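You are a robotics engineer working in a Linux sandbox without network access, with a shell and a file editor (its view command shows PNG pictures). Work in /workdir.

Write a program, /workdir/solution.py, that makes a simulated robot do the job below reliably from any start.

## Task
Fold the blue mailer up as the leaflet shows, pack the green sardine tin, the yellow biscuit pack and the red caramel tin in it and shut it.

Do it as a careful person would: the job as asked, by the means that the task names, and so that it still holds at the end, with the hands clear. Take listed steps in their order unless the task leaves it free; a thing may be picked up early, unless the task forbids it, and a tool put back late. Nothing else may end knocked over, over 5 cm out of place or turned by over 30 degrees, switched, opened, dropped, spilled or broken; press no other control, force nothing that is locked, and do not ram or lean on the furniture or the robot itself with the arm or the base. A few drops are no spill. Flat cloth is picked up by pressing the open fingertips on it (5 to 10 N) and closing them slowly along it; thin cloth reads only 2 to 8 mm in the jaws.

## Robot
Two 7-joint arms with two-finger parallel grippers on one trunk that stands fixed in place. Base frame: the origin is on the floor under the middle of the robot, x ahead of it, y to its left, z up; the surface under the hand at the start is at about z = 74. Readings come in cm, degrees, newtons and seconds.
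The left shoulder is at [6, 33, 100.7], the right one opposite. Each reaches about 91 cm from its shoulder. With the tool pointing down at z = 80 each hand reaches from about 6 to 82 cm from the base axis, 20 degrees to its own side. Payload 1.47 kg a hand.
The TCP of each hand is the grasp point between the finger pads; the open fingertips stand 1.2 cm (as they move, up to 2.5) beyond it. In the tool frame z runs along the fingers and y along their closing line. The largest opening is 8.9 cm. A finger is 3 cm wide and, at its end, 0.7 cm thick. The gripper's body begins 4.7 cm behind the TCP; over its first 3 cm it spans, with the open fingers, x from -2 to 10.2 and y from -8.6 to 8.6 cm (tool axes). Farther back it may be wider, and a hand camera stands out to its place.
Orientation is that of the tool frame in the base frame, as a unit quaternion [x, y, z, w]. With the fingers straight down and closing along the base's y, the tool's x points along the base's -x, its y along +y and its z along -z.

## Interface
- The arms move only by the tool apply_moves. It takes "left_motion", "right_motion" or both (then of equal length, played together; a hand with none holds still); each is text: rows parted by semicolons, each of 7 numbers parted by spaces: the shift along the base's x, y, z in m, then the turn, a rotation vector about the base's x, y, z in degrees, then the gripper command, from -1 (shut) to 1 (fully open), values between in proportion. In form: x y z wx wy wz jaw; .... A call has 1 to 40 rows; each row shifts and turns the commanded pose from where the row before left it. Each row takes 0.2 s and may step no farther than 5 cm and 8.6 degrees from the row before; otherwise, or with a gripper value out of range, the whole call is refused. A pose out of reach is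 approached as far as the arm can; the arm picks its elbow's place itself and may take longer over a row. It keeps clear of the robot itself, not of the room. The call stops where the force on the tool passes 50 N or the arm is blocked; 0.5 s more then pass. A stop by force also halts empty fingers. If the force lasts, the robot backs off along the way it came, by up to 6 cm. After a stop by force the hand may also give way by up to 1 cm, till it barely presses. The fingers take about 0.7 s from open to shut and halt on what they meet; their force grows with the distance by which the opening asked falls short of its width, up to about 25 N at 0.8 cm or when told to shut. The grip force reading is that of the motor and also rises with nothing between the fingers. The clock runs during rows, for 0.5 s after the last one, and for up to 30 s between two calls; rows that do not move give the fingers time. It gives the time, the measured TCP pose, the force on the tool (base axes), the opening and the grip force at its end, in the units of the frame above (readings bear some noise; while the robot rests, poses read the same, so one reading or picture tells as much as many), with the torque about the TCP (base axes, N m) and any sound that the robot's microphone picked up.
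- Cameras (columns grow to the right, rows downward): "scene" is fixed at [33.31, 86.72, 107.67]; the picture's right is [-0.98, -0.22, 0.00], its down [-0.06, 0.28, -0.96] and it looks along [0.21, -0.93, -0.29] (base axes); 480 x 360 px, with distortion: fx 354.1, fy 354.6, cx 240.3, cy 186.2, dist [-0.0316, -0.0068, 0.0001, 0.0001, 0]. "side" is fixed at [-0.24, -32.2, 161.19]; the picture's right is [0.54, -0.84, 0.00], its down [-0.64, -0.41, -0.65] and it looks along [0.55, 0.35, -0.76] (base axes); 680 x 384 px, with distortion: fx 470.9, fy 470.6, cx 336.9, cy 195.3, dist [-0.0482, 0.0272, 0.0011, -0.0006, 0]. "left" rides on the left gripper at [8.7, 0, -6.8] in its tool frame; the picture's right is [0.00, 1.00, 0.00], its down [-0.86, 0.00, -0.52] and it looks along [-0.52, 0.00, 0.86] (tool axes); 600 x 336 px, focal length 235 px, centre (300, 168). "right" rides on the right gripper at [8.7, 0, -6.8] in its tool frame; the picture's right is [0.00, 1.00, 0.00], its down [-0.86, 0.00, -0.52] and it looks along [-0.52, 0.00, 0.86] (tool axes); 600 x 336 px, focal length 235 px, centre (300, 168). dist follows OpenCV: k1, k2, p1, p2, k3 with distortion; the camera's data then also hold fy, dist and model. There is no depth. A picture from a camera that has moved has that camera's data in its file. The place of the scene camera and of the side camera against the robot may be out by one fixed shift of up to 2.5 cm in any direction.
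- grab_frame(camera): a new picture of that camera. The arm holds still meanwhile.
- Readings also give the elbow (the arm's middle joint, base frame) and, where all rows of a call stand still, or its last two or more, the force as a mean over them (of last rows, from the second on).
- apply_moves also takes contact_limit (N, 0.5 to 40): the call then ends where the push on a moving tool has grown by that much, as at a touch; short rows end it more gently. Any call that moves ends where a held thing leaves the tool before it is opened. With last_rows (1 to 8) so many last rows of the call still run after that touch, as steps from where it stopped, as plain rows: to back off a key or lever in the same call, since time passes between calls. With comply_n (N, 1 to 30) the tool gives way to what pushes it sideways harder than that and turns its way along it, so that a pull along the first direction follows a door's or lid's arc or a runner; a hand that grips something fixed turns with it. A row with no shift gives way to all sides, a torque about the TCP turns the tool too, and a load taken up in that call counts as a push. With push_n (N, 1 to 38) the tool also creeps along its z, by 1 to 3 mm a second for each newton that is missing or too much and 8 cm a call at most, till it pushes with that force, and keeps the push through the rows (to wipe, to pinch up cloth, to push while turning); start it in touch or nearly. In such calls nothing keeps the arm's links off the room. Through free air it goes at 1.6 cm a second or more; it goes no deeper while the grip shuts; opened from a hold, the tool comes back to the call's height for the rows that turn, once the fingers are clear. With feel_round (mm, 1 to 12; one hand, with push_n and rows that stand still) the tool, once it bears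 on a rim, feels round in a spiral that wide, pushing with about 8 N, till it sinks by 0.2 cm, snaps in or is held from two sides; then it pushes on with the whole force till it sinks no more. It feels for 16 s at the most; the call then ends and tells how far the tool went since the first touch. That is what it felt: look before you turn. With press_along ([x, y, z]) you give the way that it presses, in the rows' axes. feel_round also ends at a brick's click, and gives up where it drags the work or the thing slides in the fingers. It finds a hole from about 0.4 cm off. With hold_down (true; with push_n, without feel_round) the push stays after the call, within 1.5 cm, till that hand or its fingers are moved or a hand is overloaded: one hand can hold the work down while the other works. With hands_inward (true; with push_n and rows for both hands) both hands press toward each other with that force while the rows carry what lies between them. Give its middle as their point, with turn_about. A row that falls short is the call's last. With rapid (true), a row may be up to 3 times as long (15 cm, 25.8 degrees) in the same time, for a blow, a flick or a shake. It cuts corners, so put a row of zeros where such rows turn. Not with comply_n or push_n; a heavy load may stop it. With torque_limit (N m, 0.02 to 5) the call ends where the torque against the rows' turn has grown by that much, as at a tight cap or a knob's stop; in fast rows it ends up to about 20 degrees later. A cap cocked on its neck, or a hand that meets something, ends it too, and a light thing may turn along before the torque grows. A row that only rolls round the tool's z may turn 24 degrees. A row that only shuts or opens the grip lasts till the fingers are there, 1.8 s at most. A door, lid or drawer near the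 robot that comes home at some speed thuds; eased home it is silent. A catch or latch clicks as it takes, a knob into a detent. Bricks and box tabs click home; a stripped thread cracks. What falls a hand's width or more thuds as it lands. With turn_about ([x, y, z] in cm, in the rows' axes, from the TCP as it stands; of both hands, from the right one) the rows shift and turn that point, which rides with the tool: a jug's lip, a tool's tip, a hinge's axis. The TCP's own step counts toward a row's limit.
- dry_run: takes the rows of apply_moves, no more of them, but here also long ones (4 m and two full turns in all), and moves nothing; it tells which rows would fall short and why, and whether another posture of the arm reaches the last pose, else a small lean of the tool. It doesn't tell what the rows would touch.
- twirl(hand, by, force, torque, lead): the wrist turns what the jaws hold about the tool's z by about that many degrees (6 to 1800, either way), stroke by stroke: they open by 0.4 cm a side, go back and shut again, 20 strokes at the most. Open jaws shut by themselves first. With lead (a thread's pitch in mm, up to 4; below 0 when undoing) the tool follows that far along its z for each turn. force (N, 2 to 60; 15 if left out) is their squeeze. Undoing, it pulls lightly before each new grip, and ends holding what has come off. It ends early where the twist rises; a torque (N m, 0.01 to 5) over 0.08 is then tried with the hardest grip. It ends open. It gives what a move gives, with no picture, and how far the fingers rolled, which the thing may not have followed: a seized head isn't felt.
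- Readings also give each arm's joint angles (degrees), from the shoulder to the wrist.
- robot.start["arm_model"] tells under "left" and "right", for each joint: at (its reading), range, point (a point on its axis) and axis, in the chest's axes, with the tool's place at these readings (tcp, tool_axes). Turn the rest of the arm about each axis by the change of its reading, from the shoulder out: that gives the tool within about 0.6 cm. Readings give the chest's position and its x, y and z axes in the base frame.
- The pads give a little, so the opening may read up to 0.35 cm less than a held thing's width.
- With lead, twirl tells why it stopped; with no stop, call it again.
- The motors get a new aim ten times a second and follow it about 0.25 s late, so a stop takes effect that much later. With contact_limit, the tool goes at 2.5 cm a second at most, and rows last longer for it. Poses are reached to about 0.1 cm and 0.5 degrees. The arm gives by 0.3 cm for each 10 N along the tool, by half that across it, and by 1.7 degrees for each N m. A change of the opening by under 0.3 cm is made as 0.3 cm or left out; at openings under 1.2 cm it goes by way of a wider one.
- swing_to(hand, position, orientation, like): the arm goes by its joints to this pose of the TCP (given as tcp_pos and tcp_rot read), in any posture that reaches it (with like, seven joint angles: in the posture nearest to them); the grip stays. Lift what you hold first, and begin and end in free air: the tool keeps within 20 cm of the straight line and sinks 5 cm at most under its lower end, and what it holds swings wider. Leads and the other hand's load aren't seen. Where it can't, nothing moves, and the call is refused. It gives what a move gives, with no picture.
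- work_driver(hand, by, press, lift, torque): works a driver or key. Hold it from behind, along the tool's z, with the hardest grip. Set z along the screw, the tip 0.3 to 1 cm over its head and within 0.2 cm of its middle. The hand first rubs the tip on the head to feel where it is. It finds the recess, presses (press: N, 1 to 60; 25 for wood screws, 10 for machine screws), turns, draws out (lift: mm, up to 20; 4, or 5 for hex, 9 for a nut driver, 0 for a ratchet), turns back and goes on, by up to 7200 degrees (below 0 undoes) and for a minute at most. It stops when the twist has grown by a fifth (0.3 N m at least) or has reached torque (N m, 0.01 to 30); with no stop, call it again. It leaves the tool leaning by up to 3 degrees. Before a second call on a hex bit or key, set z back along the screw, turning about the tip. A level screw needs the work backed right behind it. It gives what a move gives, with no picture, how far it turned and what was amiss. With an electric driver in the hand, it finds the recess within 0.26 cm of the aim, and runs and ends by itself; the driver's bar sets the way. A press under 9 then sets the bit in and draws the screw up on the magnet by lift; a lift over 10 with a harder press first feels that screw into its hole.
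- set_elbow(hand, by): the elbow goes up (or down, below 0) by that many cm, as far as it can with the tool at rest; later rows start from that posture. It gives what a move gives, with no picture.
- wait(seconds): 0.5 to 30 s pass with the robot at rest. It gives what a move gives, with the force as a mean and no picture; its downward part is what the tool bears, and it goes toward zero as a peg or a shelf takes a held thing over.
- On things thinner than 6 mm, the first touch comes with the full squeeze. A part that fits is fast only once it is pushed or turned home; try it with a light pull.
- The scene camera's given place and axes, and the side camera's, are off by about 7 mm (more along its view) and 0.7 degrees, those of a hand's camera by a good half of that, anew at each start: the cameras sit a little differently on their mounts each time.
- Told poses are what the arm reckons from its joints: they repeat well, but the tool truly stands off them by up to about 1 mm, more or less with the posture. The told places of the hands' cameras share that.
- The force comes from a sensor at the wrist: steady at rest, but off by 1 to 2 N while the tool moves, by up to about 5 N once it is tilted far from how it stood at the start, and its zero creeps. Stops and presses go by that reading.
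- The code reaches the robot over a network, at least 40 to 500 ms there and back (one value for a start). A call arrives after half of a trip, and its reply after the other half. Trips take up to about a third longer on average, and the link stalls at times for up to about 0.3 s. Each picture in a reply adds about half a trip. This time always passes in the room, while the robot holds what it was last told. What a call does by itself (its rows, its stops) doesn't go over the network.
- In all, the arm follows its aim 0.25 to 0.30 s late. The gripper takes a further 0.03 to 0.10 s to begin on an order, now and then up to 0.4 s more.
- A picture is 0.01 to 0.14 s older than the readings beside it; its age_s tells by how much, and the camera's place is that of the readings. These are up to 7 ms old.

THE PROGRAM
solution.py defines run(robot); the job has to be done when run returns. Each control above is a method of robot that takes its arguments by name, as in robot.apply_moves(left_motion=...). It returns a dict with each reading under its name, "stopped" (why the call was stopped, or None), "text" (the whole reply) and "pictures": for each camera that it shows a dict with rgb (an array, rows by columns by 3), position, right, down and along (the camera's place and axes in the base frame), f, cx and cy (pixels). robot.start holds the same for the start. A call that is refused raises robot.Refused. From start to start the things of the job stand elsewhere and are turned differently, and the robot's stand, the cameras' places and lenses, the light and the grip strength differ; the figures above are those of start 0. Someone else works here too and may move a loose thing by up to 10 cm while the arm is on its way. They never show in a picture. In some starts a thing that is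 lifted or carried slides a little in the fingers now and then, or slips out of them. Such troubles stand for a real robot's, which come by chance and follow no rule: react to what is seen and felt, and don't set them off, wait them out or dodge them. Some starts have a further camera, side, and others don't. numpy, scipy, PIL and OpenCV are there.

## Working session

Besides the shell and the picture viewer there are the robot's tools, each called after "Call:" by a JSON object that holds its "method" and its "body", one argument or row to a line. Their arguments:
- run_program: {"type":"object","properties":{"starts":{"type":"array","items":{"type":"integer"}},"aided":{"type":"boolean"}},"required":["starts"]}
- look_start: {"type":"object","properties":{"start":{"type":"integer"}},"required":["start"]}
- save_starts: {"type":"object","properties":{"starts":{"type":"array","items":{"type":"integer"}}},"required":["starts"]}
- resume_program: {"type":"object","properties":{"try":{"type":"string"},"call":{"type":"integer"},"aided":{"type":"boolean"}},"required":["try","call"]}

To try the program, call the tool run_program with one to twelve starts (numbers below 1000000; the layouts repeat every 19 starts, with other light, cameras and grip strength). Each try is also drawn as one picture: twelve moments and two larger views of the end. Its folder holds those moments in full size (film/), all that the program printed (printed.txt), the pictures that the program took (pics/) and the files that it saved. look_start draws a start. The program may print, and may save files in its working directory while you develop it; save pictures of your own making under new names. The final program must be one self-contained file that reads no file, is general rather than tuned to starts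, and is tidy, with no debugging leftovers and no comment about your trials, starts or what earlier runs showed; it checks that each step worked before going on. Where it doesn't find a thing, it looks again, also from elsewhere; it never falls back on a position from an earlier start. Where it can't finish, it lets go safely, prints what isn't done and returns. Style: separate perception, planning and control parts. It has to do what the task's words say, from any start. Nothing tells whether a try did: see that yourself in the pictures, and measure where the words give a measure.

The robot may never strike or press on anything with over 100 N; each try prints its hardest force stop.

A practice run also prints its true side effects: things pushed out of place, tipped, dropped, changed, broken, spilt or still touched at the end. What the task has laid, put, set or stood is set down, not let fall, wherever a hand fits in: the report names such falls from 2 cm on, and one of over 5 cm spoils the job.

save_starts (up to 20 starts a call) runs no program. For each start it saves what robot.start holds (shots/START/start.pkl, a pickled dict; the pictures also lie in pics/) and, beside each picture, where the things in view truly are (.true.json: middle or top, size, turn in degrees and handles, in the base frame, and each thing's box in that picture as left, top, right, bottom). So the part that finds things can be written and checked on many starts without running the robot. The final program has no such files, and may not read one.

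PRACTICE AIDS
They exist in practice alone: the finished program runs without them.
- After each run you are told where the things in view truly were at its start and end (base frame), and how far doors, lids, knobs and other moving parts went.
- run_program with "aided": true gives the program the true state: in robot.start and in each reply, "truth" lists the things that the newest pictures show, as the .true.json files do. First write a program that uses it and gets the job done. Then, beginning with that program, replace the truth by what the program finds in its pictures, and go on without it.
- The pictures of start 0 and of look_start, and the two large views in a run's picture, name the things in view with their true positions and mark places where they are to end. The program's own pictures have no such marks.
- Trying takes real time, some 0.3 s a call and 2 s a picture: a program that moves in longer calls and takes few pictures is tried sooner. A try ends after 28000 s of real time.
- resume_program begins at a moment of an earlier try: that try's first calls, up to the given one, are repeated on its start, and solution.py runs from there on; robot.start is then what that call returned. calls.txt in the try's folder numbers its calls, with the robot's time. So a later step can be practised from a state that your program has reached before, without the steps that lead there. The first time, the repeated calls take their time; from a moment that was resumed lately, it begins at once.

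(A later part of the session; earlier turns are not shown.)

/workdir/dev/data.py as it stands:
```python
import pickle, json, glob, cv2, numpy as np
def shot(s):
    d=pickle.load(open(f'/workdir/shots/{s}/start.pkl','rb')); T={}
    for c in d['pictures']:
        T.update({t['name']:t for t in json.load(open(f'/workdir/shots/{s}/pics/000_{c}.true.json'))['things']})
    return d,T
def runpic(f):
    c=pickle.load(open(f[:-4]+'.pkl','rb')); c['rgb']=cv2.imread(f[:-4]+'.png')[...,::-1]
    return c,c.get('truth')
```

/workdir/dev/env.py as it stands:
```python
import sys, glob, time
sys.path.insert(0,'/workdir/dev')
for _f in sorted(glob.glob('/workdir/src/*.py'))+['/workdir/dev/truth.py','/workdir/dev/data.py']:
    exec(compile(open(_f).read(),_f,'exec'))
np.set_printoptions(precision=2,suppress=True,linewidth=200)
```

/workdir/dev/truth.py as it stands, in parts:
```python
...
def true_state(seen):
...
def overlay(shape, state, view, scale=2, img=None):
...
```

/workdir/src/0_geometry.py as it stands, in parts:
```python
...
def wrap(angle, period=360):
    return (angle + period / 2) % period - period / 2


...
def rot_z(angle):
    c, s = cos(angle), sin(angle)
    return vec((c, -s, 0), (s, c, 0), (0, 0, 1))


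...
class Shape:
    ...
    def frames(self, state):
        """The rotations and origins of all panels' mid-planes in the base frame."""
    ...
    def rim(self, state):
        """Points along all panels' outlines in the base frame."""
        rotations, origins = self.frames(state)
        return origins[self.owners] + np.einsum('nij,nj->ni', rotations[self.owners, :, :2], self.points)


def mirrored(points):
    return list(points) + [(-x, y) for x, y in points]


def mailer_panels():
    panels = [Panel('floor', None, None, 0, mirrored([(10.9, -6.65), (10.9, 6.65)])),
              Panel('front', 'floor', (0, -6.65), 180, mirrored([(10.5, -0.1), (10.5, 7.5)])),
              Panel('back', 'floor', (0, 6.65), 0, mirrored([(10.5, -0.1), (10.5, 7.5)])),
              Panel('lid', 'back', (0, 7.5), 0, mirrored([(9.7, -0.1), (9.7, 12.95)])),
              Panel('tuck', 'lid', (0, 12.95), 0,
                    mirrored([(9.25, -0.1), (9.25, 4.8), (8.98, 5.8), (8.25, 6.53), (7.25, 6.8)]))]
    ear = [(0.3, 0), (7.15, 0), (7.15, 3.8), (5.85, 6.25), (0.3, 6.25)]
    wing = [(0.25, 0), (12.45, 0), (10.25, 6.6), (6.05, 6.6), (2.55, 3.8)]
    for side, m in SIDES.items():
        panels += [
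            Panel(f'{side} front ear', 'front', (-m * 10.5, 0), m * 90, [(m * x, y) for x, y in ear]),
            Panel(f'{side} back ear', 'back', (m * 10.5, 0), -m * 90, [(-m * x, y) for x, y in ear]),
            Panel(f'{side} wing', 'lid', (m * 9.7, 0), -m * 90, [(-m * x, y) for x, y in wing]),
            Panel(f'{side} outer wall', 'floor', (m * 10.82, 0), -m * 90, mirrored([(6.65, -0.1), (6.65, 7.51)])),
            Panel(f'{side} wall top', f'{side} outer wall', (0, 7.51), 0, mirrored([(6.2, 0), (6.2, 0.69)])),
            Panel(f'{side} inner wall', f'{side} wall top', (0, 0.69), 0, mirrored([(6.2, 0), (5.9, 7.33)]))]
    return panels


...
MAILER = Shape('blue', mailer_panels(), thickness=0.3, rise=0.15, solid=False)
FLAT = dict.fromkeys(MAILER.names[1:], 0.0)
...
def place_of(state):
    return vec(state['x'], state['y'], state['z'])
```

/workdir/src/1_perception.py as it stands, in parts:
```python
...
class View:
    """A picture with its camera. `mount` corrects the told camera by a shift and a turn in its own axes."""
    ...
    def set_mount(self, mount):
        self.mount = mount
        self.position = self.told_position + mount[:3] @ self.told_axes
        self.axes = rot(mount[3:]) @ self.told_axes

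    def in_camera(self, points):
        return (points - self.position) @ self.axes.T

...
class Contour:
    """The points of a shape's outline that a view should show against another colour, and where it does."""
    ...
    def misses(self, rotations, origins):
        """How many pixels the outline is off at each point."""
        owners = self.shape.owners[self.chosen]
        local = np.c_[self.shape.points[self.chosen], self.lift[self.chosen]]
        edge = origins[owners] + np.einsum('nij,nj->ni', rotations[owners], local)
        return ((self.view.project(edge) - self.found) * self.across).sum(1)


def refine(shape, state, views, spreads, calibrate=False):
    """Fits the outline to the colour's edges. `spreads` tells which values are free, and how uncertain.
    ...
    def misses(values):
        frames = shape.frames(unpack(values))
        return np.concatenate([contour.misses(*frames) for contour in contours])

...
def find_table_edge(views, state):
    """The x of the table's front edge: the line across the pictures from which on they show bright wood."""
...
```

Call:
{"method": "run_program", "body": {
  "starts": [0,1,2,3,4,6],
  "aided": true
}}

```text
start 0: the program ran to its end; ended at 38 s after 17 calls; force stops 0; side effects: none; picture: runs/057_start0/film.png
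truly, at the start (base frame, cm): blue mailer middle [38.5, 15.3, 74.1], turned -113.0 degrees; green sardine tin middle [56.5, -39.9, 76.0], turned 23.0 degrees; blue mailer inside top [38.9, 15.2, 74.3], turned -113.0 degrees; yellow biscuit pack middle [52.7, -31.2, 76.0], turned 23.0 degrees; red caramel tin middle [49.1, -22.6, 76.0], turned 23.0 degrees; blue mailer left lid wing middle [62.5, 18.6, 74.1], turned to 0.0 degrees (shut 90.0, open 0.0); blue mailer left back ear middle [53.3, 23.6, 74.1], turned to 0.0 degrees (shut 90.0, open 0.0); blue mailer lid middle [57.4, 7.1, 74.1], turned to 0.0 degrees (shut 90.0, open 0.0); blue mailer back wall middle [48.1, 11.2, 74.1], turned to -0.0 degrees (shut 90.0, open 0.0); blue mailer left outer wall middle [44.3, 28.7, 74.1], turned to 0.0 degrees (shut 90.0, open 0.0); goods board middle [52.6, -30.7, 74.5], turned 23.0 degrees; blue mailer tuck flap middle [66.5, 3.2, 74.1], turned to -0.0 degrees (shut 90.0, open 0.0); blue mailer left wall top middle [45.9, 32.5, 74.1], turned to 0.0 degrees (shut 90.0, open 0.0); blue mailer left inner wall middle [47.5, 36.2, 74.1], turned to 0.0 degrees (shut 90.0, open 0.0); blue mailer right lid wing middle [52.5, -4.4, 74.1], turned to 0.0 degrees (shut 90.0, open 0.0); blue mailer right back ear middle [42.5, -1.1, 74.1], turned to 0.0 degrees (shut 90.0, open 0.0)
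truly, at the end (base frame, cm): blue mailer middle [38.5, 15.3, 74.1], turned -113.0 degrees; green sardine tin middle [56.5, -39.9, 76.0], turned 23.0 degrees; blue mailer inside top [38.9, 15.2, 74.3], turned -113.0 degrees; yellow biscuit pack middle [52.7, -31.2, 76.0], turned 23.0 degrees; red caramel tin middle [49.1, -22.6, 76.0], turned 23.0 degrees; goods board middle [52.6, -30.7, 74.5], turned 23.0 degrees; blue mailer right inner wall middle [29.5, -5.5, 74.1], turned to 0.0 degrees (shut 90.0, open 0.0); blue mailer left inner wall middle [47.5, 36.2, 74.1], turned to 0.0 degrees (shut 90.0, open 0.0); blue mailer left front ear middle [34.5, 31.8, 74.1], turned to -0.0 degrees (shut 90.0, open 0.0); blue mailer right wall top middle [31.1, -1.8, 74.1], turned to 0.0 degrees (shut 90.0, open 0.0); blue mailer left wall top middle [45.9, 32.5, 74.1], turned to 0.0 degrees (shut 90.0, open 0.0); blue mailer right back ear middle [42.5, -1.1, 74.1], turned to 0.0 degrees (shut 90.0, open 0.0); blue mailer right lid wing middle [52.5, -4.4, 74.1], turned to 0.0 degrees (shut 90.0, open 0.0); blue mailer left outer wall middle [44.3, 28.7, 74.1], turned to 0.0 degrees (shut 90.0, open 0.0); blue mailer right outer wall middle [32.7, 1.9, 74.1], turned to 0.0 degrees (shut 90.0, open 0.0)
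truly, parts that move: blue mailer left lid wing turns from 90 (shut) to 0 (open) degrees: 0 at the start, 0 to 0 on the way, 0 at the end; blue mailer left back ear turns from 90 (shut) to 0 (open) degrees: 0 at the start, 0 to 0 on the way, 0 at the end; blue mailer lid turns from 90 (shut) to 0 (open) degrees: 0 at the start, 0 to 0 on the way, 0 at the end; blue mailer back wall turns from 90 (shut) to 0 (open) degrees: -0 at the start, -0 to -0 on the way, -0 at the end; blue mailer left outer wall turns from 90 (shut) to 0 (open) degrees: 0 at the start, 0 to 0 on the way, 0 at the end; blue mailer tuck flap turns from 90 (shut) to 0 (open) degrees: -0 at the start, -0 to -0 on the way, -0 at the end; blue mailer left wall top turns from 90 (shut) to 0 (open) degrees: 0 at the start, 0 to 0 on the way, 0 at the end; blue mailer left inner wall turns from 90 (shut) to 0 (open) degrees: 0 at the start, 0 to 0 on the way, 0 at the end

start 1: the program ran to its end; ended at 41 s after 17 calls; force stops 0; side effects: none; picture: runs/057_start1/film.png
truly, at the start (base frame, cm): blue mailer middle [34.1, 29.2, 74.1], turned -95.0 degrees; green sardine tin middle [55.8, -9.6, 76.0], turned 99.0 degrees; blue mailer inside top [34.5, 29.1, 74.3], turned -95.0 degrees; yellow biscuit pack middle [46.4, -11.1, 76.0], turned 99.0 degrees; red caramel tin middle [37.2, -12.5, 76.0], turned 99.0 degrees; goods board middle [45.9, -11.1, 74.5], turned 99.0 degrees; blue mailer left lid wing middle [55.8, 39.9, 74.2], turned to 0.0 degrees (shut 90.0, open 0.0); blue mailer lid middle [54.7, 27.4, 74.1], turned to 0.0 degrees (shut 90.0, open 0.0); blue mailer left back ear middle [45.5, 41.8, 74.1], turned to 0.0 degrees (shut 90.0, open 0.0); blue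 mailer back wall middle [44.5, 28.3, 74.1], turned to 0.0 degrees (shut 90.0, open 0.0); blue mailer tuck flap middle [64.5, 26.6, 74.2], turned to -0.0 degrees (shut 90.0, open 0.0); blue mailer left outer wall middle [35.4, 43.7, 74.1], turned to 0.0 degrees (shut 90.0, open 0.0); blue mailer right lid wing middle [53.7, 14.9, 74.1], turned to 0.0 degrees (shut 90.0, open 0.0); blue mailer left wall top middle [35.7, 47.8, 74.1], turned to 0.0 degrees (shut 90.0, open 0.0); blue mailer right inner wall middle [32.2, 6.5, 74.1], turned to 0.0 degrees (shut 90.0, open 0.0); blue mailer right back ear middle [43.2, 14.8, 74.1], turned to 0.0 degrees (shut 90.0, open 0.0)
truly, at the end (base frame, cm): blue mailer middle [34.1, 29.2, 74.1], turned -95.0 degrees; green sardine tin middle [55.8, -9.6, 76.0], turned 99.0 degrees; blue mailer inside top [34.5, 29.1, 74.3], turned -95.0 degrees; yellow biscuit pack middle [46.4, -11.1, 76.0], turned 99.0 degrees; red caramel tin middle [37.2, -12.5, 76.0], turned 99.0 degrees; goods board middle [45.9, -11.1, 74.5], turned 99.0 degrees; blue mailer left inner wall middle [36.1, 51.8, 74.1], turned to 0.0 degrees (shut 90.0, open 0.0); blue mailer left wall top middle [35.7, 47.8, 74.1], turned to 0.0 degrees (shut 90.0, open 0.0); blue mailer left outer wall middle [35.4, 43.7, 74.1], turned to 0.0 degrees (shut 90.0, open 0.0); blue mailer right inner wall middle [32.2, 6.5, 74.1], turned to 0.0 degrees (shut 90.0, open 0.0); blue mailer left back ear middle [45.5, 41.8, 74.1], turned to 0.0 degrees (shut 90.0, open 0.0); blue mailer left front ear middle [25.0, 43.5, 74.1], turned to 0.0 degrees (shut 90.0, open 0.0); blue mailer right wall top middle [32.5, 10.5, 74.1], turned to 0.0 degrees (shut 90.0, open 0.0); blue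 mailer right outer wall middle [32.9, 14.6, 74.1], turned to -0.0 degrees (shut 90.0, open 0.0); blue mailer right back ear middle [43.2, 14.8, 74.1], turned to 0.0 degrees (shut 90.0, open 0.0); blue mailer left lid wing middle [55.8, 39.9, 74.2], turned to 0.0 degrees (shut 90.0, open 0.0)
truly, parts that move: blue mailer left lid wing turns from 90 (shut) to 0 (open) degrees: 0 at the start, 0 to 0 on the way, 0 at the end; blue mailer lid turns from 90 (shut) to 0 (open) degrees: 0 at the start, 0 to 0 on the way, 0 at the end; blue mailer left back ear turns from 90 (shut) to 0 (open) degrees: 0 at the start, 0 to 0 on the way, 0 at the end; blue mailer back wall turns from 90 (shut) to 0 (open) degrees: 0 at the start, 0 to 0 on the way, 0 at the end; blue mailer tuck flap turns from 90 (shut) to 0 (open) degrees: -0 at the start, -0 to -0 on the way, -0 at the end; blue mailer left outer wall turns from 90 (shut) to 0 (open) degrees: 0 at the start, 0 to 0 on the way, 0 at the end; blue mailer right lid wing turns from 90 (shut) to 0 (open) degrees: 0 at the start, 0 to 0 on the way, 0 at the end; blue mailer left wall top turns from 90 (shut) to 0 (open) degrees: 0 at the start, 0 to 0 on the way, 0 at the end

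start 2: the program ran to its end; ended at 41 s after 17 calls; force stops 0; side effects: none; picture: runs/057_start2/film.png
truly, at the start (base frame, cm): blue mailer middle [37.1, 21.6, 74.1], turned -106.0 degrees; green sardine tin middle [31.3, -25.6, 76.0], turned -79.0 degrees; blue mailer inside top [37.5, 21.5, 74.3], turned -106.0 degrees; yellow biscuit pack middle [40.6, -23.7, 76.0], turned -79.0 degrees; red caramel tin middle [49.7, -21.9, 76.0], turned -79.0 degrees; blue mailer back wall middle [47.1, 18.7, 74.1], turned to -0.0 degrees (shut 90.0, open 0.0); blue mailer lid middle [56.9, 15.8, 74.1], turned to 0.0 degrees (shut 90.0, open 0.0); blue mailer left back ear middle [50.8, 31.7, 74.1], turned to 0.0 degrees (shut 90.0, open 0.0); blue mailer left lid wing middle [60.5, 27.8, 74.1], turned to 0.0 degrees (shut 90.0, open 0.0); blue mailer right back ear middle [43.1, 5.8, 74.1], turned to 0.0 degrees (shut 90.0, open 0.0); blue mailer right lid wing middle [53.4, 3.8, 74.1], turned to 0.0 degrees (shut 90.0, open 0.0); blue mailer left outer wall middle [41.2, 35.7, 74.1], turned to 0.0 degrees (shut 90.0, open 0.0); blue mailer tuck flap middle [66.4, 13.0, 74.1], turned to -0.0 degrees (shut 90.0, open 0.0); goods board middle [41.1, -23.6, 74.5], turned -79.0 degrees; blue mailer left wall top middle [42.4, 39.6, 74.1], turned to 0.0 degrees (shut 90.0, open 0.0); blue mailer right outer wall middle [33.0, 7.6, 74.1], turned to 0.0 degrees (shut 90.0, open 0.0)
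truly, at the end (base frame, cm): blue mailer middle [37.1, 21.6, 74.1], turned -106.0 degrees; green sardine tin middle [31.3, -25.6, 76.0], turned -79.0 degrees; blue mailer inside top [37.5, 21.5, 74.3], turned -106.0 degrees; yellow biscuit pack middle [40.6, -23.7, 76.0], turned -79.0 degrees; red caramel tin middle [49.7, -21.9, 76.0], turned -79.0 degrees; goods board middle [41.1, -23.6, 74.5], turned -79.0 degrees; blue mailer left inner wall middle [43.5, 43.4, 74.1], turned to 0.0 degrees (shut 90.0, open 0.0); blue mailer right inner wall middle [30.7, -0.1, 74.1], turned to 0.0 degrees (shut 90.0, open 0.0); blue mailer left wall top middle [42.4, 39.6, 74.1], turned to 0.0 degrees (shut 90.0, open 0.0); blue mailer right wall top middle [31.8, 3.7, 74.1], turned to 0.0 degrees (shut 90.0, open 0.0); blue mailer left front ear middle [31.1, 37.5, 74.1], turned to -0.0 degrees (shut 90.0, open 0.0); blue mailer right back ear middle [43.1, 5.8, 74.1], turned to 0.0 degrees (shut 90.0, open 0.0); blue mailer left outer wall middle [41.2, 35.7, 74.1], turned to 0.0 degrees (shut 90.0, open 0.0); blue mailer right outer wall middle [33.0, 7.6, 74.1], turned to 0.0 degrees (shut 90.0, open 0.0); blue mailer right lid wing middle [53.4, 3.8, 74.1], turned to 0.0 degrees (shut 90.0, open 0.0); blue mailer left back ear middle [50.8, 31.7, 74.1], turned to 0.0 degrees (shut 90.0, open 0.0)
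truly, parts that move: blue mailer back wall turns from 90 (shut) to 0 (open) degrees: -0 at the start, -0 to -0 on the way, -0 at the end; blue mailer lid turns from 90 (shut) to 0 (open) degrees: 0 at the start, 0 to 0 on the way, 0 at the end; blue mailer left back ear turns from 90 (shut) to 0 (open) degrees: 0 at the start, 0 to 0 on the way, 0 at the end; blue mailer left lid wing turns from 90 (shut) to 0 (open) degrees: 0 at the start, 0 to 0 on the way, 0 at the end; blue mailer right back ear turns from 90 (shut) to 0 (open) degrees: 0 at the start, 0 to 0 on the way, 0 at the end; blue mailer right lid wing turns from 90 (shut) to 0 (open) degrees: 0 at the start, 0 to 0 on the way, 0 at the end; blue mailer left outer wall turns from 90 (shut) to 0 (open) degrees: 0 at the start, 0 to 0 on the way, 0 at the end; blue mailer tuck flap turns from 90 (shut) to 0 (open) degrees: -0 at the start, -0 to -0 on the way, -0 at the end

start 3: the program ran to its end; ended at 43 s after 17 calls; force stops 0; side effects: none; picture: runs/057_start3/film.png
truly, at the start (base frame, cm): blue mailer middle [45.6, 15.3, 74.1], turned -42.0 degrees; green sardine tin middle [61.6, -33.7, 76.0], turned 64.0 degrees; blue mailer inside top [45.9, 15.5, 74.3], turned -42.0 degrees; yellow biscuit pack middle [53.1, -29.6, 76.0], turned 64.0 degrees; red caramel tin middle [44.7, -25.5, 76.0], turned 64.0 degrees; blue mailer front wall middle [38.7, 7.5, 74.1], turned to 0.0 degrees (shut 90.0, open 0.0); blue mailer back wall middle [52.6, 23.0, 74.1], turned to -0.0 degrees (shut 90.0, open 0.0); blue mailer left outer wall middle [34.7, 25.0, 74.1], turned to -0.0 degrees (shut 90.0, open 0.0); blue mailer left front ear middle [28.7, 16.6, 74.1], turned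 to -0.0 degrees (shut 90.0, open 0.0); blue mailer left back ear middle [42.4, 31.9, 74.1], turned to 0.0 degrees (shut 90.0, open 0.0); blue mailer left wall top middle [31.7, 27.7, 74.1], turned to 0.0 degrees (shut 90.0, open 0.0); blue mailer right outer wall middle [56.5, 5.5, 74.1], turned to 0.0 degrees (shut 90.0, open 0.0); blue mailer right front ear middle [48.8, -1.4, 74.1], turned to -0.0 degrees (shut 90.0, open 0.0); blue mailer right back ear middle [62.5, 13.9, 74.1], turned to 0.0 degrees (shut 90.0, open 0.0); goods board middle [52.6, -29.3, 74.5], turned 64.0 degrees; blue mailer left inner wall middle [28.7, 30.4, 74.1], turned to 0.0 degrees (shut 90.0, open 0.0)
truly, at the end (base frame, cm): blue mailer middle [45.6, 15.3, 74.1], turned -42.0 degrees; green sardine tin middle [61.6, -33.7, 76.0], turned 64.0 degrees; blue mailer inside top [45.9, 15.5, 74.3], turned -42.0 degrees; yellow biscuit pack middle [53.1, -29.6, 76.0], turned 64.0 degrees; red caramel tin middle [44.7, -25.5, 76.0], turned 64.0 degrees; goods board middle [52.6, -29.3, 74.5], turned 64.0 degrees; blue mailer left lid wing middle [50.1, 39.0, 74.1], turned to 0.0 degrees (shut 90.0, open 0.0); blue mailer left back ear middle [42.4, 31.9, 74.1], turned to 0.0 degrees (shut 90.0, open 0.0); blue mailer right front ear middle [48.8, -1.4, 74.1], turned to -0.0 degrees (shut 90.0, open 0.0); blue mailer left inner wall middle [28.7, 30.4, 74.1], turned to 0.0 degrees (shut 90.0, open 0.0); blue mailer left wall top middle [31.7, 27.7, 74.1], turned to 0.0 degrees (shut 90.0, open 0.0); blue mailer left outer wall middle [34.7, 25.0, 74.1], turned to -0.0 degrees (shut 90.0, open 0.0); blue mailer tuck flap middle [66.0, 38.0, 74.1], turned to -0.0 degrees (shut 90.0, open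 0.0); blue mailer lid middle [59.4, 30.6, 74.1], turned to 0.0 degrees (shut 90.0, open 0.0); blue mailer front wall middle [38.7, 7.5, 74.1], turned to 0.0 degrees (shut 90.0, open 0.0)
truly, parts that move: blue mailer front wall turns from 90 (shut) to 0 (open) degrees: 0 at the start, 0 to 0 on the way, 0 at the end; blue mailer back wall turns from 90 (shut) to 0 (open) degrees: -0 at the start, -0 to -0 on the way, -0 at the end; blue mailer left outer wall turns from 90 (shut) to 0 (open) degrees: -0 at the start, -0 to -0 on the way, -0 at the end; blue mailer left front ear turns from 90 (shut) to 0 (open) degrees: -0 at the start, -0 to -0 on the way, -0 at the end; blue mailer left back ear turns from 90 (shut) to 0 (open) degrees: 0 at the start, 0 to 0 on the way, 0 at the end; blue mailer left wall top turns from 90 (shut) to 0 (open) degrees: 0 at the start, 0 to 0 on the way, 0 at the end; blue mailer right outer wall turns from 90 (shut) to 0 (open) degrees: 0 at the start, 0 to 0 on the way, 0 at the end; blue mailer right front ear turns from 90 (shut) to 0 (open) degrees: -0 at the start, -0 to -0 on the way, -0 at the end

start 4: the program ran to its end; ended at 38 s after 17 calls; force stops 0; side effects: none; picture: runs/057_start4/film.png
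truly, at the start (base frame, cm): blue mailer middle [45.2, 1.8, 74.1], turned -125.0 degrees; green sardine tin middle [35.4, -43.0, 76.0], turned -53.0 degrees; blue mailer inside top [45.5, 1.6, 74.3], turned -125.0 degrees; yellow biscuit pack middle [43.0, -37.3, 76.0], turned -53.0 degrees; red caramel tin middle [50.4, -31.7, 76.0], turned -53.0 degrees; blue mailer front wall middle [36.7, 7.8, 74.1], turned to 0.0 degrees (shut 90.0, open 0.0); blue mailer back wall middle [53.7, -4.2, 74.1], turned to -0.0 degrees (shut 90.0, open 0.0); blue mailer left outer wall middle [53.6, 13.7, 74.1], turned to 0.0 degrees (shut 90.0, open 0.0); blue mailer left front ear middle [44.6, 18.8, 74.1], turned to -0.0 degrees (shut 90.0, open 0.0); goods board middle [43.4, -37.0, 74.5], turned -53.0 degrees; blue mailer left back ear middle [61.4, 6.9, 74.1], turned to 0.0 degrees (shut 90.0, open 0.0); blue mailer left wall top middle [56.0, 17.1, 74.1], turned to 0.0 degrees (shut 90.0, open 0.0); blue mailer right outer wall middle [36.8, -10.1, 74.1], turned to 0.0 degrees (shut 90.0, open 0.0); blue mailer right front ear middle [29.0, -3.3, 74.1], turned to -0.0 degrees (shut 90.0, open 0.0); blue mailer right back ear middle [45.8, -15.1, 74.1], turned to 0.0 degrees (shut 90.0, open 0.0); blue mailer left inner wall middle [58.3, 20.4, 74.1], turned to 0.0 degrees (shut 90.0, open 0.0)
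truly, at the end (base frame, cm): blue mailer middle [45.2, 1.8, 74.1], turned -125.0 degrees; green sardine tin middle [35.4, -43.0, 76.0], turned -53.0 degrees; blue mailer inside top [45.5, 1.6, 74.3], turned -125.0 degrees; yellow biscuit pack middle [43.0, -37.3, 76.0], turned -53.0 degrees; red caramel tin middle [50.4, -31.7, 76.0], turned -53.0 degrees; goods board middle [43.4, -37.0, 74.5], turned -53.0 degrees; blue mailer right inner wall middle [32.1, -16.7, 74.1], turned to 0.0 degrees (shut 90.0, open 0.0); blue mailer right lid wing middle [54.9, -20.4, 74.1], turned to 0.0 degrees (shut 90.0, open 0.0); blue mailer left front ear middle [44.6, 18.8, 74.1], turned to -0.0 degrees (shut 90.0, open 0.0); blue mailer right back ear middle [45.8, -15.1, 74.1], turned to 0.0 degrees (shut 90.0, open 0.0); blue mailer right wall top middle [34.4, -13.4, 74.1], turned to 0.0 degrees (shut 90.0, open 0.0); blue mailer right outer wall middle [36.8, -10.1, 74.1], turned to 0.0 degrees (shut 90.0, open 0.0); blue mailer left inner wall middle [58.3, 20.4, 74.1], turned to 0.0 degrees (shut 90.0, open 0.0); blue mailer left wall top middle [56.0, 17.1, 74.1], turned to 0.0 degrees (shut 90.0, open 0.0); blue mailer left outer wall middle [53.6, 13.7, 74.1], turned to 0.0 degrees (shut 90.0, open 0.0)
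truly, parts that move: blue mailer front wall turns from 90 (shut) to 0 (open) degrees: 0 at the start, 0 to 0 on the way, 0 at the end; blue mailer back wall turns from 90 (shut) to 0 (open) degrees: -0 at the start, -0 to -0 on the way, -0 at the end; blue mailer left outer wall turns from 90 (shut) to 0 (open) degrees: 0 at the start, 0 to 0 on the way, 0 at the end; blue mailer left front ear turns from 90 (shut) to 0 (open) degrees: -0 at the start, -0 to -0 on the way, -0 at the end; blue mailer left back ear turns from 90 (shut) to 0 (open) degrees: 0 at the start, 0 to 0 on the way, 0 at the end; blue mailer left wall top turns from 90 (shut) to 0 (open) degrees: 0 at the start, 0 to 0 on the way, 0 at the end; blue mailer right outer wall turns from 90 (shut) to 0 (open) degrees: 0 at the start, 0 to 0 on the way, 0 at the end; blue mailer right front ear turns from 90 (shut) to 0 (open) degrees: -0 at the start, -0 to -0 on the way, -0 at the end

start 6: the program ran to its end; ended at 42 s after 17 calls; force stops 0; side effects: none; picture: runs/057_start6/film.png
truly, at the start (base frame, cm): blue mailer middle [45.3, 34.0, 74.1], turned -109.0 degrees; green sardine tin middle [45.3, -3.2, 76.0], turned -144.0 degrees; blue mailer inside top [45.7, 33.9, 74.3], turned -109.0 degrees; yellow biscuit pack middle [50.8, -10.9, 76.0], turned -144.0 degrees; red caramel tin middle [56.3, -18.5, 76.0], turned -144.0 degrees; goods board middle [51.1, -11.3, 74.5], turned -144.0 degrees; blue mailer back wall middle [55.1, 30.6, 74.1], turned to -0.0 degrees (shut 90.0, open 0.0); blue mailer left back ear middle [59.5, 43.4, 74.1], turned to 0.0 degrees (shut 90.0, open 0.0); blue mailer lid middle [64.8, 27.2, 74.1], turned to 0.0 degrees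 (shut 90.0, open 0.0); blue mailer left outer wall middle [50.2, 47.8, 74.1], turned to 0.0 degrees (shut 90.0, open 0.0); blue mailer left lid wing middle [69.0, 39.0, 74.1], turned to 0.0 degrees (shut 90.0, open 0.0); blue mailer right back ear middle [50.5, 17.9, 74.1], turned to 0.0 degrees (shut 90.0, open 0.0); blue mailer left wall top middle [51.5, 51.7, 74.1], turned to 0.0 degrees (shut 90.0, open 0.0); blue mailer right lid wing middle [60.7, 15.3, 74.1], turned to 0.0 degrees (shut 90.0, open 0.0); blue mailer right outer wall middle [40.5, 20.3, 74.1], turned to 0.0 degrees (shut 90.0, open 0.0); blue mailer front wall middle [35.5, 37.5, 74.1], turned to 0.0 degrees (shut 90.0, open 0.0)
truly, at the end (base frame, cm): blue mailer middle [45.3, 34.0, 74.1], turned -109.0 degrees; green sardine tin middle [45.3, -3.2, 76.0], turned -144.0 degrees; blue mailer inside top [45.7, 33.9, 74.3], turned -109.0 degrees; yellow biscuit pack middle [50.8, -10.9, 76.0], turned -144.0 degrees; red caramel tin middle [56.3, -18.5, 76.0], turned -144.0 degrees; blue mailer left front ear middle [40.1, 50.2, 74.1], turned to -0.0 degrees (shut 90.0, open 0.0); goods board middle [51.1, -11.3, 74.5], turned -144.0 degrees; blue mailer left inner wall middle [52.9, 55.5, 74.1], turned to 0.0 degrees (shut 90.0, open 0.0); blue mailer left wall top middle [51.5, 51.7, 74.1], turned to 0.0 degrees (shut 90.0, open 0.0); blue mailer left outer wall middle [50.2, 47.8, 74.1], turned to 0.0 degrees (shut 90.0, open 0.0); blue mailer right inner wall middle [37.7, 12.6, 74.1], turned to 0.0 degrees (shut 90.0, open 0.0); blue mailer right wall top middle [39.1, 16.4, 74.1], turned to 0.0 degrees (shut 90.0, open 0.0); blue mailer front wall middle [35.5, 37.5, 74.1], turned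 to 0.0 degrees (shut 90.0, open 0.0); blue mailer right outer wall middle [40.5, 20.3, 74.1], turned to 0.0 degrees (shut 90.0, open 0.0); blue mailer left back ear middle [59.5, 43.4, 74.1], turned to 0.0 degrees (shut 90.0, open 0.0); blue mailer right back ear middle [50.5, 17.9, 74.1], turned to 0.0 degrees (shut 90.0, open 0.0)
truly, parts that move: blue mailer back wall turns from 90 (shut) to 0 (open) degrees: -0 at the start, -0 to -0 on the way, -0 at the end; blue mailer left back ear turns from 90 (shut) to 0 (open) degrees: 0 at the start, 0 to 0 on the way, 0 at the end; blue mailer lid turns from 90 (shut) to 0 (open) degrees: 0 at the start, 0 to 0 on the way, 0 at the end; blue mailer left outer wall turns from 90 (shut) to 0 (open) degrees: 0 at the start, 0 to 0 on the way, 0 at the end; blue mailer left lid wing turns from 90 (shut) to 0 (open) degrees: 0 at the start, 0 to 0 on the way, 0 at the end; blue mailer right back ear turns from 90 (shut) to 0 (open) degrees: 0 at the start, 0 to 0 on the way, 0 at the end; blue mailer left wall top turns from 90 (shut) to 0 (open) degrees: 0 at the start, 0 to 0 on the way, 0 at the end; blue mailer right lid wing turns from 90 (shut) to 0 (open) degrees: 0 at the start, 0 to 0 on the way, 0 at the end
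```

```bash
cd /workdir; cat runs/057_start1/log.txt | cut -c1-150; cat >> dev/data.py <<'E'
def runviews(run,pat='p*'):
    out=[]
    for f in sorted(glob.glob(run+'/'+pat+'.png')):
        c,T=runpic(f); v=View(c,c.get('mount',np.zeros(6))); v.info=c; v.name=f.split('/')[-1][:-4]; out.append(v)
    return out
def err(st,tr,keys=()):
    d=(place_of(st)-place_of(tr))@rot_z(tr['yaw'])
    return np.r_[d[:2],wrap(st['yaw']-tr['yaw']),[st[k]-tr[k] for k in keys]]
E
cat > /tmp/t.py <<'E'
exec(open('/workdir/dev/env.py').read())
res=[]
for s in (0,1,2,3,4,6):
    run=f'/workdir/runs/057_start{s}'; vs=runviews(run); d,T=shot(s); tr={**FLAT,**true_state(T)}
    for i in (0,4):
        f=refine(MAILER,{**tr,'x':tr['x']+.5},vs[i:i+3],dict(x=2,y=2,yaw=5),calibrate=True); vs[i+3].set_mount(f.mount)
        print(s,err(f.state,tr),f.mount,f.support,round(f.share,2),*[err(refine(MAILER,tr,[v],dict(x=2,y=2,yaw=5)).state,tr) for v in vs[i+3:i+4]], [find_table_edge([v],tr) for v in vs[i:i+4]])
        for v in vs[i:i+3]:
            c=Contour(MAILER,f.state,v,4); m=c.misses(*MAILER.frames(f.state)); dist=v.in_camera(MAILER.rim(f.state)[c.chosen])[:,2]
            res+=list(zip(c.chosen,-m*dist/v.focal))
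    if s==1: cv2.imwrite('/workdir/pics/a.png',np.vstack([np.hstack([overlay(MAILER,f.state,v,1.4) for v in vs[i:i+2]]) for i in (0,4,6)]))
res=np.array(res)
for k,n in enumerate(MAILER.names):
    if n.startswith('left'): continue
    idx=np.flatnonzero(MAILER.owners==k); o=[]
    for i in idx:
        r=res[res[:,0]==i,1]
        if len(r)>8: o.append('(%.1f,%.1f)%+.2f'%(*MAILER.points[i],np.median(r)))
    print(n,*o[::2])
E
python3 /tmp/t.py
```

```text
==== survey at #0 t=0 real=0
#1 park:959 r:(41.4,8.1,26.0) f(0,0,-0) q[30,-19,2,129,1,70,122] | box(34.1,29.2,74.1) y-95 t0 
#2 survey:969 l:(-12.0,11.7,24.9) f(0,-0,-0) q[14,-11,9,123,2,68,-75] |  
#4 survey:969 l:(-2.6,7.7,14.0) f(-0,0,0) q[8,-16,3,147,1,49,-147] |  
#6 survey:969 l:(9.1,12.5,21.0) f(-0,0,0) q[-5,-11,-1,129,0,61,77] |  
#8 park:959 l:(33.2,1.2,26.0) f(-0,0,0) q[-12,-10,-28,119,-5,70,52] |  
#10 survey:969 r:(16.6,10.4,24.9) f(-0,-0,-0) q[50,21,1,84,0,75,79] |  
#12 survey:969 r:(17.0,.3,14.1) f(0,0,0) q[58,15,1,111,-1,54,148] |  
#14 survey:969 r:(8.3,-8.7,21.0) f(0,0,-0) q[72,21,-1,90,0,69,-81] |  
#16 park:959 r:(41.6,7.4,26.0) f(0,0,-0) q[30,-19,2,129,1,70,122] |  
==== end at #17 t=40 real=52
0 [ 0.01 -0.01  0.15] [-0.3  -0.13  0.13 -0.25  0.25  0.42] 578 0.74 [-0.11  0.08  0.01] [np.float64(21.75), None, np.float64(22.5), np.float64(21.75)]
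0 [ 0.1  -0.15  0.13] [-0.13  0.39 -0.25  0.01  0.    0.32] 557 0.73 [ 0.16 -0.25  0.19] [np.float64(21.0), np.float64(21.0), np.float64(21.5), np.float64(21.5)]
1 [0.06 0.04 0.51] [-0.18 -0.02 -0.05  0.39 -0.34  0.1 ] 565 0.75 [-0.11  0.04  0.5 ] [None, None, np.float64(22.5), np.float64(22.25)]
1 [-0.01 -0.02  0.23] [-0.03 -0.01 -0.16  0.04  0.18 -0.22] 580 0.76 [ 0.11 -0.07  0.22] [np.float64(22.25), np.float64(22.0), np.float64(16.75), np.float64(22.0)]
2 [ 0.   -0.15 -0.23] [ 0.62 -0.19 -0.14 -0.62  0.04  0.77] 586 0.76 [-0.02 -0.18 -0.24] [np.float64(18.75), None, np.float64(21.75), np.float64(21.75)]
2 [-0.08 -0.29 -0.21] [-0.3   0.01 -0.66  0.25  0.23 -0.01] 616 0.77 [-0.01 -0.21 -0.16] [np.float64(21.25), np.float64(22.25), np.float64(21.25), np.float64(21.75)]
3 [ 0.   -0.09  0.1 ] [-0.12 -0.09  0.36  0.09 -0.42 -0.33] 561 0.74 [0.06 0.02 0.22] [np.float64(19.75), None, np.float64(27.0), np.float64(27.0)]
3 [ 0.15 -0.    0.21] [-0.04  0.1  -0.29  0.22  0.23 -0.01] 610 0.76 [ 0.07 -0.13  0.3 ] [np.float64(27.0), np.float64(20.75), np.float64(26.75), np.float64(27.0)]
4 [0.03 0.01 0.45] [-0.34  0.54 -0.   -0.14 -0.09  0.48] 588 0.76 [-0.3   0.01  0.47] [np.float64(18.75), None, np.float64(22.25), np.float64(22.25)]
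4 [-0.3  -0.13 -0.36] [-0.18  0.39  0.73  0.26  0.22 -0.08] 556 0.75 [-0.16  0.25 -0.32] [np.float64(22.25), np.float64(22.0), np.float64(22.0), np.float64(22.25)]
6 [ 0.01 -0.06 -0.14] [-0.05 -0.21  0.12 -0.28  0.18  0.09] 600 0.76 [-0.   -0.13 -0.05] [np.float64(21.75), None, np.float64(21.5), np.float64(21.75)]
6 [ 0.1   0.08 -0.2 ] [ 0.25 -0.19  0.58 -0.22 -0.2   0.29] 484 0.74 [ 0.16  0.02 -0.32] [np.float64(21.75), np.float64(21.25), np.float64(22.5), np.float64(22.0)]
floor
front (10.2,7.5)-0.05 (8.8,7.5)-0.02 (7.3,7.5)-0.02 (6.0,7.5)-0.01 (4.5,7.5)-0.02 (3.2,7.5)-0.02 (1.8,7.5)-0.03 (-0.3,7.5)-0.70 (-1.8,7.5)-0.03 (-3.2,7.5)-0.04 (-4.6,7.5)-0.03 (-5.9,7.5)-0.02 (-7.4,7.5)-0.02 (-8.8,7.5)-0.02 (-10.1,7.5)-0.02
back (10.2,7.5)+0.00
lid (9.4,12.9)+0.02 (-9.7,12.6)+0.04 (9.7,0.2)+0.10
tuck (9.1,5.3)-0.01 (7.8,6.7)+0.08 (6.2,6.8)+0.08 (4.8,6.8)+0.09 (3.5,6.8)+0.10 (2.1,6.8)+0.10 (0.7,6.8)+0.11 (-0.7,6.8)+0.10 (-2.1,6.8)+0.11 (-3.5,6.8)+0.10 (-4.8,6.8)+0.11 (-6.2,6.8)+0.11 (-7.8,6.7)+0.07 (-9.1,5.3)+0.00 (-9.2,3.8)-0.01 (-9.2,2.4)-0.00 (-9.2,1.0)-0.01 (9.2,0.3)+0.02 (9.2,1.7)-0.00 (9.2,3.1)-0.01 (9.2,4.5)-0.02
right front ear (7.2,0.4)+0.12 (7.2,1.9)+0.03 (7.2,3.4)-0.08 (6.7,4.7)-0.12 (6.0,5.9)-0.15 (4.8,6.2)+0.02 (3.4,6.2)+0.00 (2.0,6.2)-0.00 (0.6,6.2)-0.05
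right back ear (-0.6,6.2)-0.14 (-2.0,6.2)-0.02 (-3.4,6.2)-0.02 (-4.8,6.2)-0.01 (-6.0,5.9)-0.09 (-6.7,4.7)-0.08 (-7.2,3.4)-0.05 (-7.2,1.9)+0.06 (-7.2,0.4)+0.12
right wing (-2.8,4.0)+0.25 (-4.0,5.0)+0.28 (-5.2,5.9)+0.20 (-6.4,6.6)-0.03 (-7.8,6.6)-0.01 (-9.2,6.6)-0.01 (-10.4,6.3)-0.17 (-10.8,4.9)-0.13 (-11.2,3.6)-0.12 (-11.7,2.3)-0.10 (-12.1,1.0)-0.08 (-0.4,0.3)-0.00 (-1.2,1.6)+0.43 (-2.0,2.8)+0.42
right outer wall (-6.3,7.5)+0.11 (-6.7,6.5)+0.16 (6.7,7.2)+0.06
right wall top (-6.2,0.3)+0.18
right inner wall (6.2,0.4)+0.11 (6.1,1.8)+0.11 (6.1,3.3)+0.12 (6.0,4.8)+0.11 (5.9,6.2)+0.09 (5.6,7.3)-0.02 (4.2,7.3)+0.10 (2.8,7.3)+0.09 (1.4,7.3)-0.03 (0.0,7.3)-0.04 (-1.4,7.3)-0.04 (-2.8,7.3)+0.10 (-4.2,7.3)+0.09 (-5.6,7.3)-0.04 (-5.9,6.2)+0.18 (-6.0,4.8)+0.19 (-6.1,3.3)+0.18 (-6.1,1.8)+0.18 (-6.2,0.4)+0.17
```

View /workdir/pics/a.png

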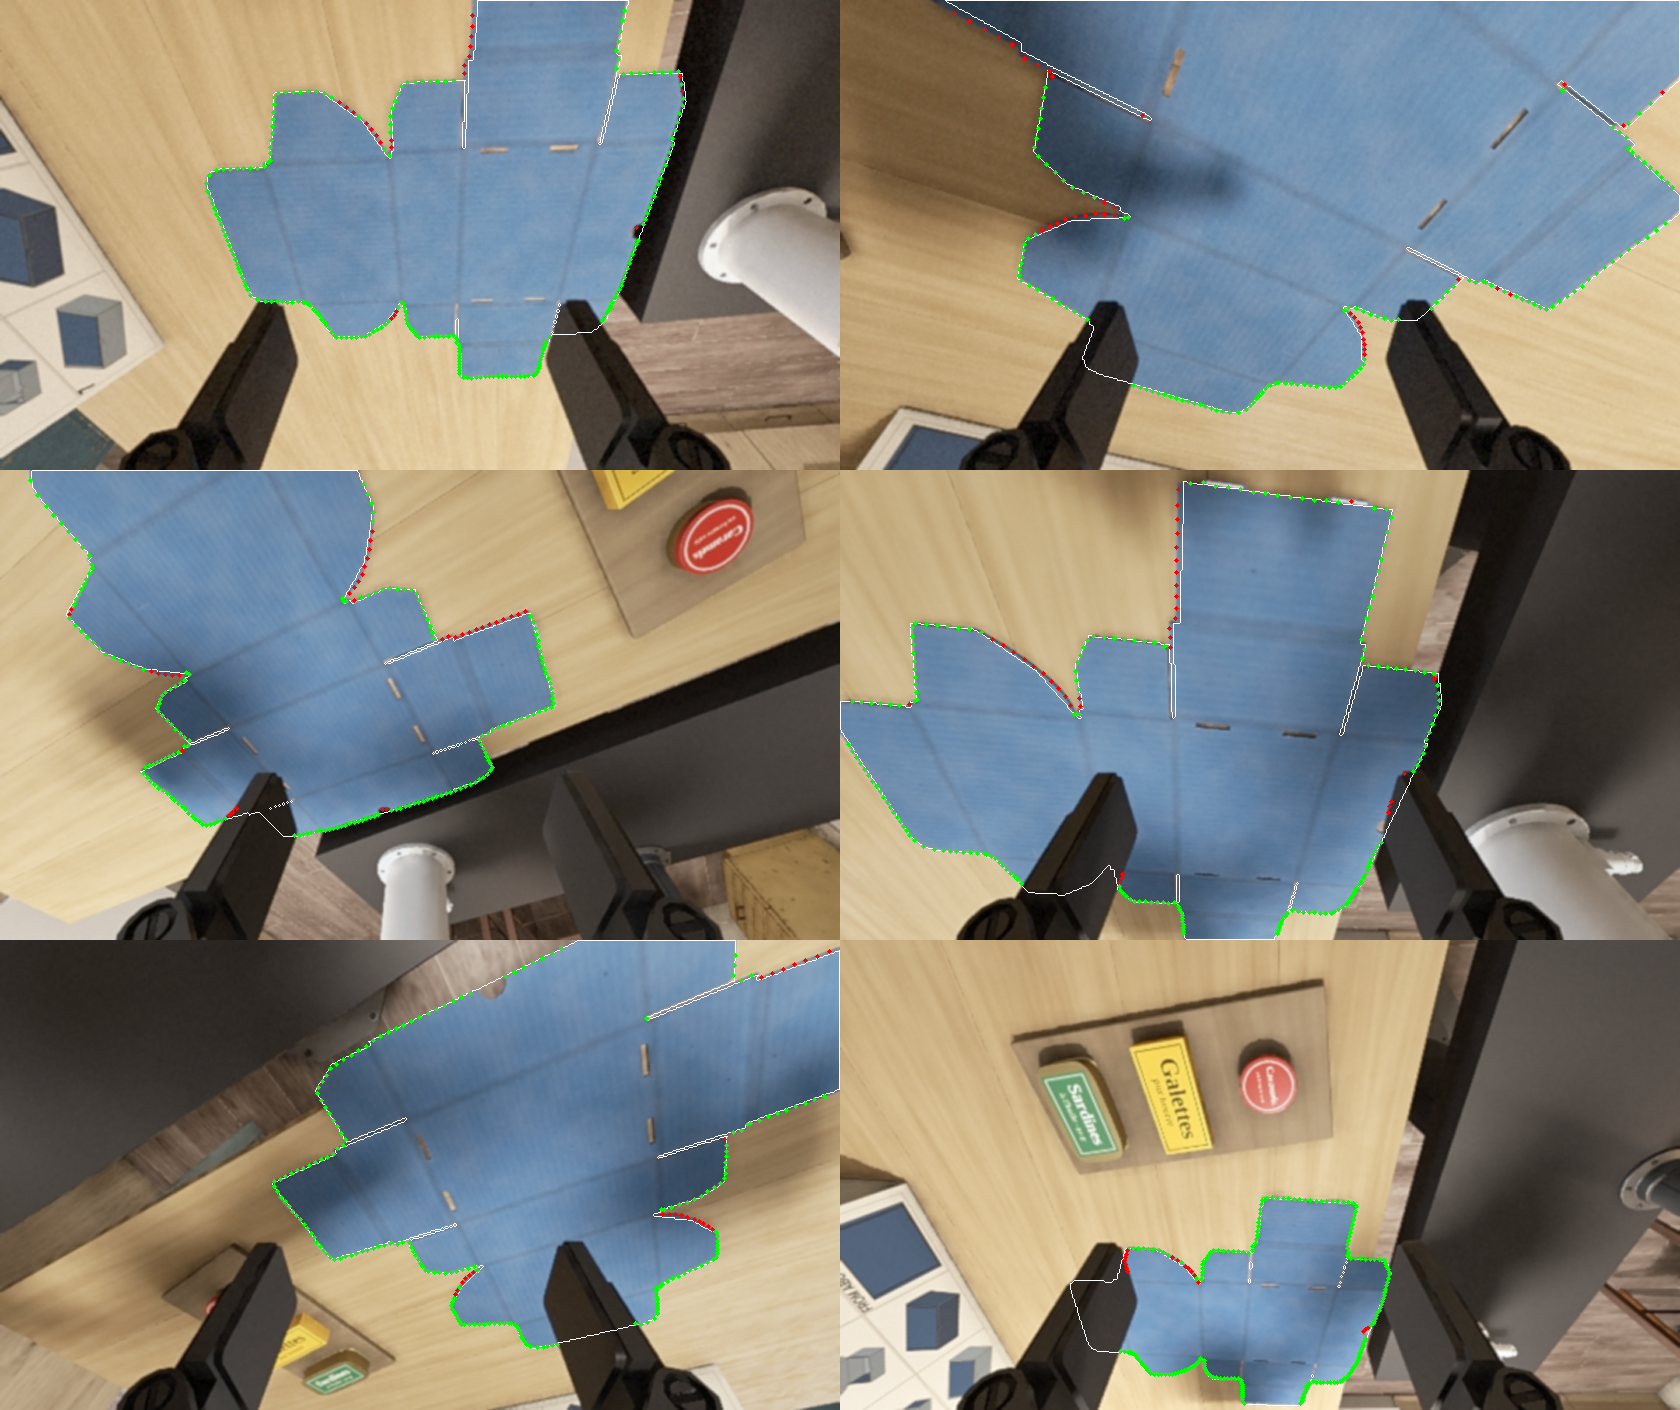

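```bash
cd /workdir; python3 - <<'E'
p='/workdir/src/0_geometry.py'; s=open(p).read()
s=s.replace("(9.25, 4.8), (8.98, 5.8), (8.25, 6.53), (7.25, 6.8)","(9.25, 4.9), (8.95, 5.85), (8.25, 6.6), (7.25, 6.9)")
s=s.replace("ear = [(0.3, 0), (7.15, 0), (7.15, 3.8), (5.85, 6.25), (0.3, 6.25)]","ear = [(0.3, 0), (7.3, 0), (7.03, 3.8), (5.68, 6.25), (0.8, 6.25), (0.3, 5.8)]")
s=s.replace("wing = [(0.25, 0), (12.45, 0), (10.25, 6.6), (6.05, 6.6), (2.55, 3.8)]","wing = [(0.1, 0), (12.37, 0), (10.07, 6.58), (6.1, 6.58), (3.85, 5.25), (2.1, 3.65), (0.8, 1.8)]")
s=s.replace("mirrored([(6.65, -0.1), (6.65, 7.51)])","mirrored([(6.8, -0.1), (6.8, 7.55)])").replace("mirrored([(6.2, 0), (6.2, 0.69)])","mirrored([(6.35, 0), (6.35, 0.69)])").replace("mirrored([(6.2, 0), (5.9, 7.33)])","mirrored([(6.35, 0), (6.05, 7.3)])")
open(p,'w').write(s)
E
sed -i 's/, \[find_table_edge(\[v\],tr) for v in vs\[i:i+4\]\])/, find_table_edge(vs[i:i+4],tr))/; s/o\[::2\]/o[::3]/' /tmp/t.py; python3 /tmp/t.py
```

```text
0 [-0.03 -0.02 -0.14] [-0.27 -0.13  0.12 -0.25  0.31  0.22] 665 0.89 [-0.07 -0.01 -0.15] 21.75
0 [ 0.11 -0.11  0.07] [-0.1   0.36 -0.24  0.04  0.05  0.26] 598 0.83 [ 0.15 -0.23  0.12] 21.25
1 [-0.    0.09  0.22] [-0.12 -0.01 -0.05  0.37 -0.26 -0.11] 647 0.91 [-0.14  0.01  0.19] 22.25
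1 [-0.    0.04  0.24] [ 0.05  0.   -0.14  0.04  0.27 -0.25] 666 0.89 [0.11 0.   0.22] 22.0
2 [-0.02 -0.14 -0.31] [ 0.63 -0.2  -0.14 -0.59  0.04  0.73] 675 0.91 [-0.   -0.17 -0.26] 21.75
2 [-0.07 -0.24 -0.15] [-0.25  0.02 -0.63  0.26  0.29  0.  ] 680 0.88 [-0.01 -0.22 -0.13] 21.75
3 [ 0.   -0.05  0.01] [-0.05 -0.09  0.4   0.13 -0.3  -0.42] 666 0.9 [-0.   -0.08  0.06] 26.75
3 [ 0.15 -0.    0.13] [-0.02  0.09 -0.27  0.24  0.27 -0.07] 688 0.87 [ 0.12 -0.1   0.09] 26.75
4 [0.01 0.01 0.32] [-0.35  0.54 -0.   -0.14 -0.09  0.4 ] 655 0.88 [-0.27  0.02  0.33] 22.0
4 [-0.29 -0.12 -0.35] [-0.27  0.36  0.74  0.3   0.11 -0.1 ] 610 0.88 [-0.14  0.18 -0.29] 22.25
6 [-0.02 -0.05 -0.34] [ 0.03 -0.24  0.14 -0.23  0.28 -0.05] 665 0.89 [ 0.03 -0.15 -0.26] 21.75
6 [ 0.14  0.16 -0.24] [ 0.33 -0.19  0.61 -0.21 -0.09  0.17] 552 0.87 [ 0.2   0.09 -0.28] 21.5
floor
front (10.2,7.5)-0.03 (8.1,7.5)-0.01 (6.0,7.5)-0.00 (3.8,7.5)-0.01 (1.8,7.5)-0.02 (-1.1,7.5)-0.14 (-3.2,7.5)-0.02 (-5.2,7.5)-0.02 (-7.4,7.5)-0.01 (-9.4,7.5)-0.01
back
lid (9.4,12.9)+0.02 (9.7,12.6)+0.04
tuck (9.1,5.4)-0.02 (6.9,6.9)-0.00 (4.8,6.9)+0.00 (2.8,6.9)+0.01 (0.7,6.9)+0.02 (-1.4,6.9)+0.01 (-3.5,6.9)+0.00 (-5.5,6.9)+0.01 (-7.8,6.8)+0.01 (-9.2,4.5)-0.01 (-9.2,2.4)-0.00 (-9.2,0.3)+0.00 (9.2,1.7)-0.00 (9.2,3.8)-0.02
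right front ear (7.3,0.4)+0.02 (7.1,2.7)+0.03 (6.5,4.7)-0.00 (5.3,6.2)-0.00 (3.2,6.2)-0.01 (1.1,6.2)-0.01
right back ear (-0.6,6.0)-0.04 (-2.5,6.2)-0.02 (-4.6,6.2)-0.02 (-6.2,5.3)+0.01 (-7.1,3.4)+0.02 (-7.2,1.1)+0.02
right wing (-1.0,2.1)+0.12 (-2.4,3.9)+0.09 (-4.1,5.4)+0.08 (-5.8,6.4)+0.13 (-7.8,6.6)-0.01 (-9.7,6.6)-0.01 (-10.6,4.9)-0.04 (-11.3,3.0)-0.03 (-12.0,1.0)-0.03 (-0.7,1.5)+0.07
right outer wall (-6.4,7.6)+0.02 (-6.8,5.8)-0.00 (6.8,7.2)-0.03
right wall top (-6.3,0.3)+0.04
right inner wall (6.3,0.4)-0.01 (6.2,2.6)+0.01 (6.2,4.7)+0.01 (6.1,6.9)+0.01 (4.3,7.3)+0.12 (2.1,7.3)+0.03 (0.0,7.3)-0.04 (-2.1,7.3)+0.02 (-4.3,7.3)+0.10 (-6.1,6.9)+0.05 (-6.2,4.7)+0.04 (-6.2,2.6)+0.05 (-6.3,0.4)+0.03
```

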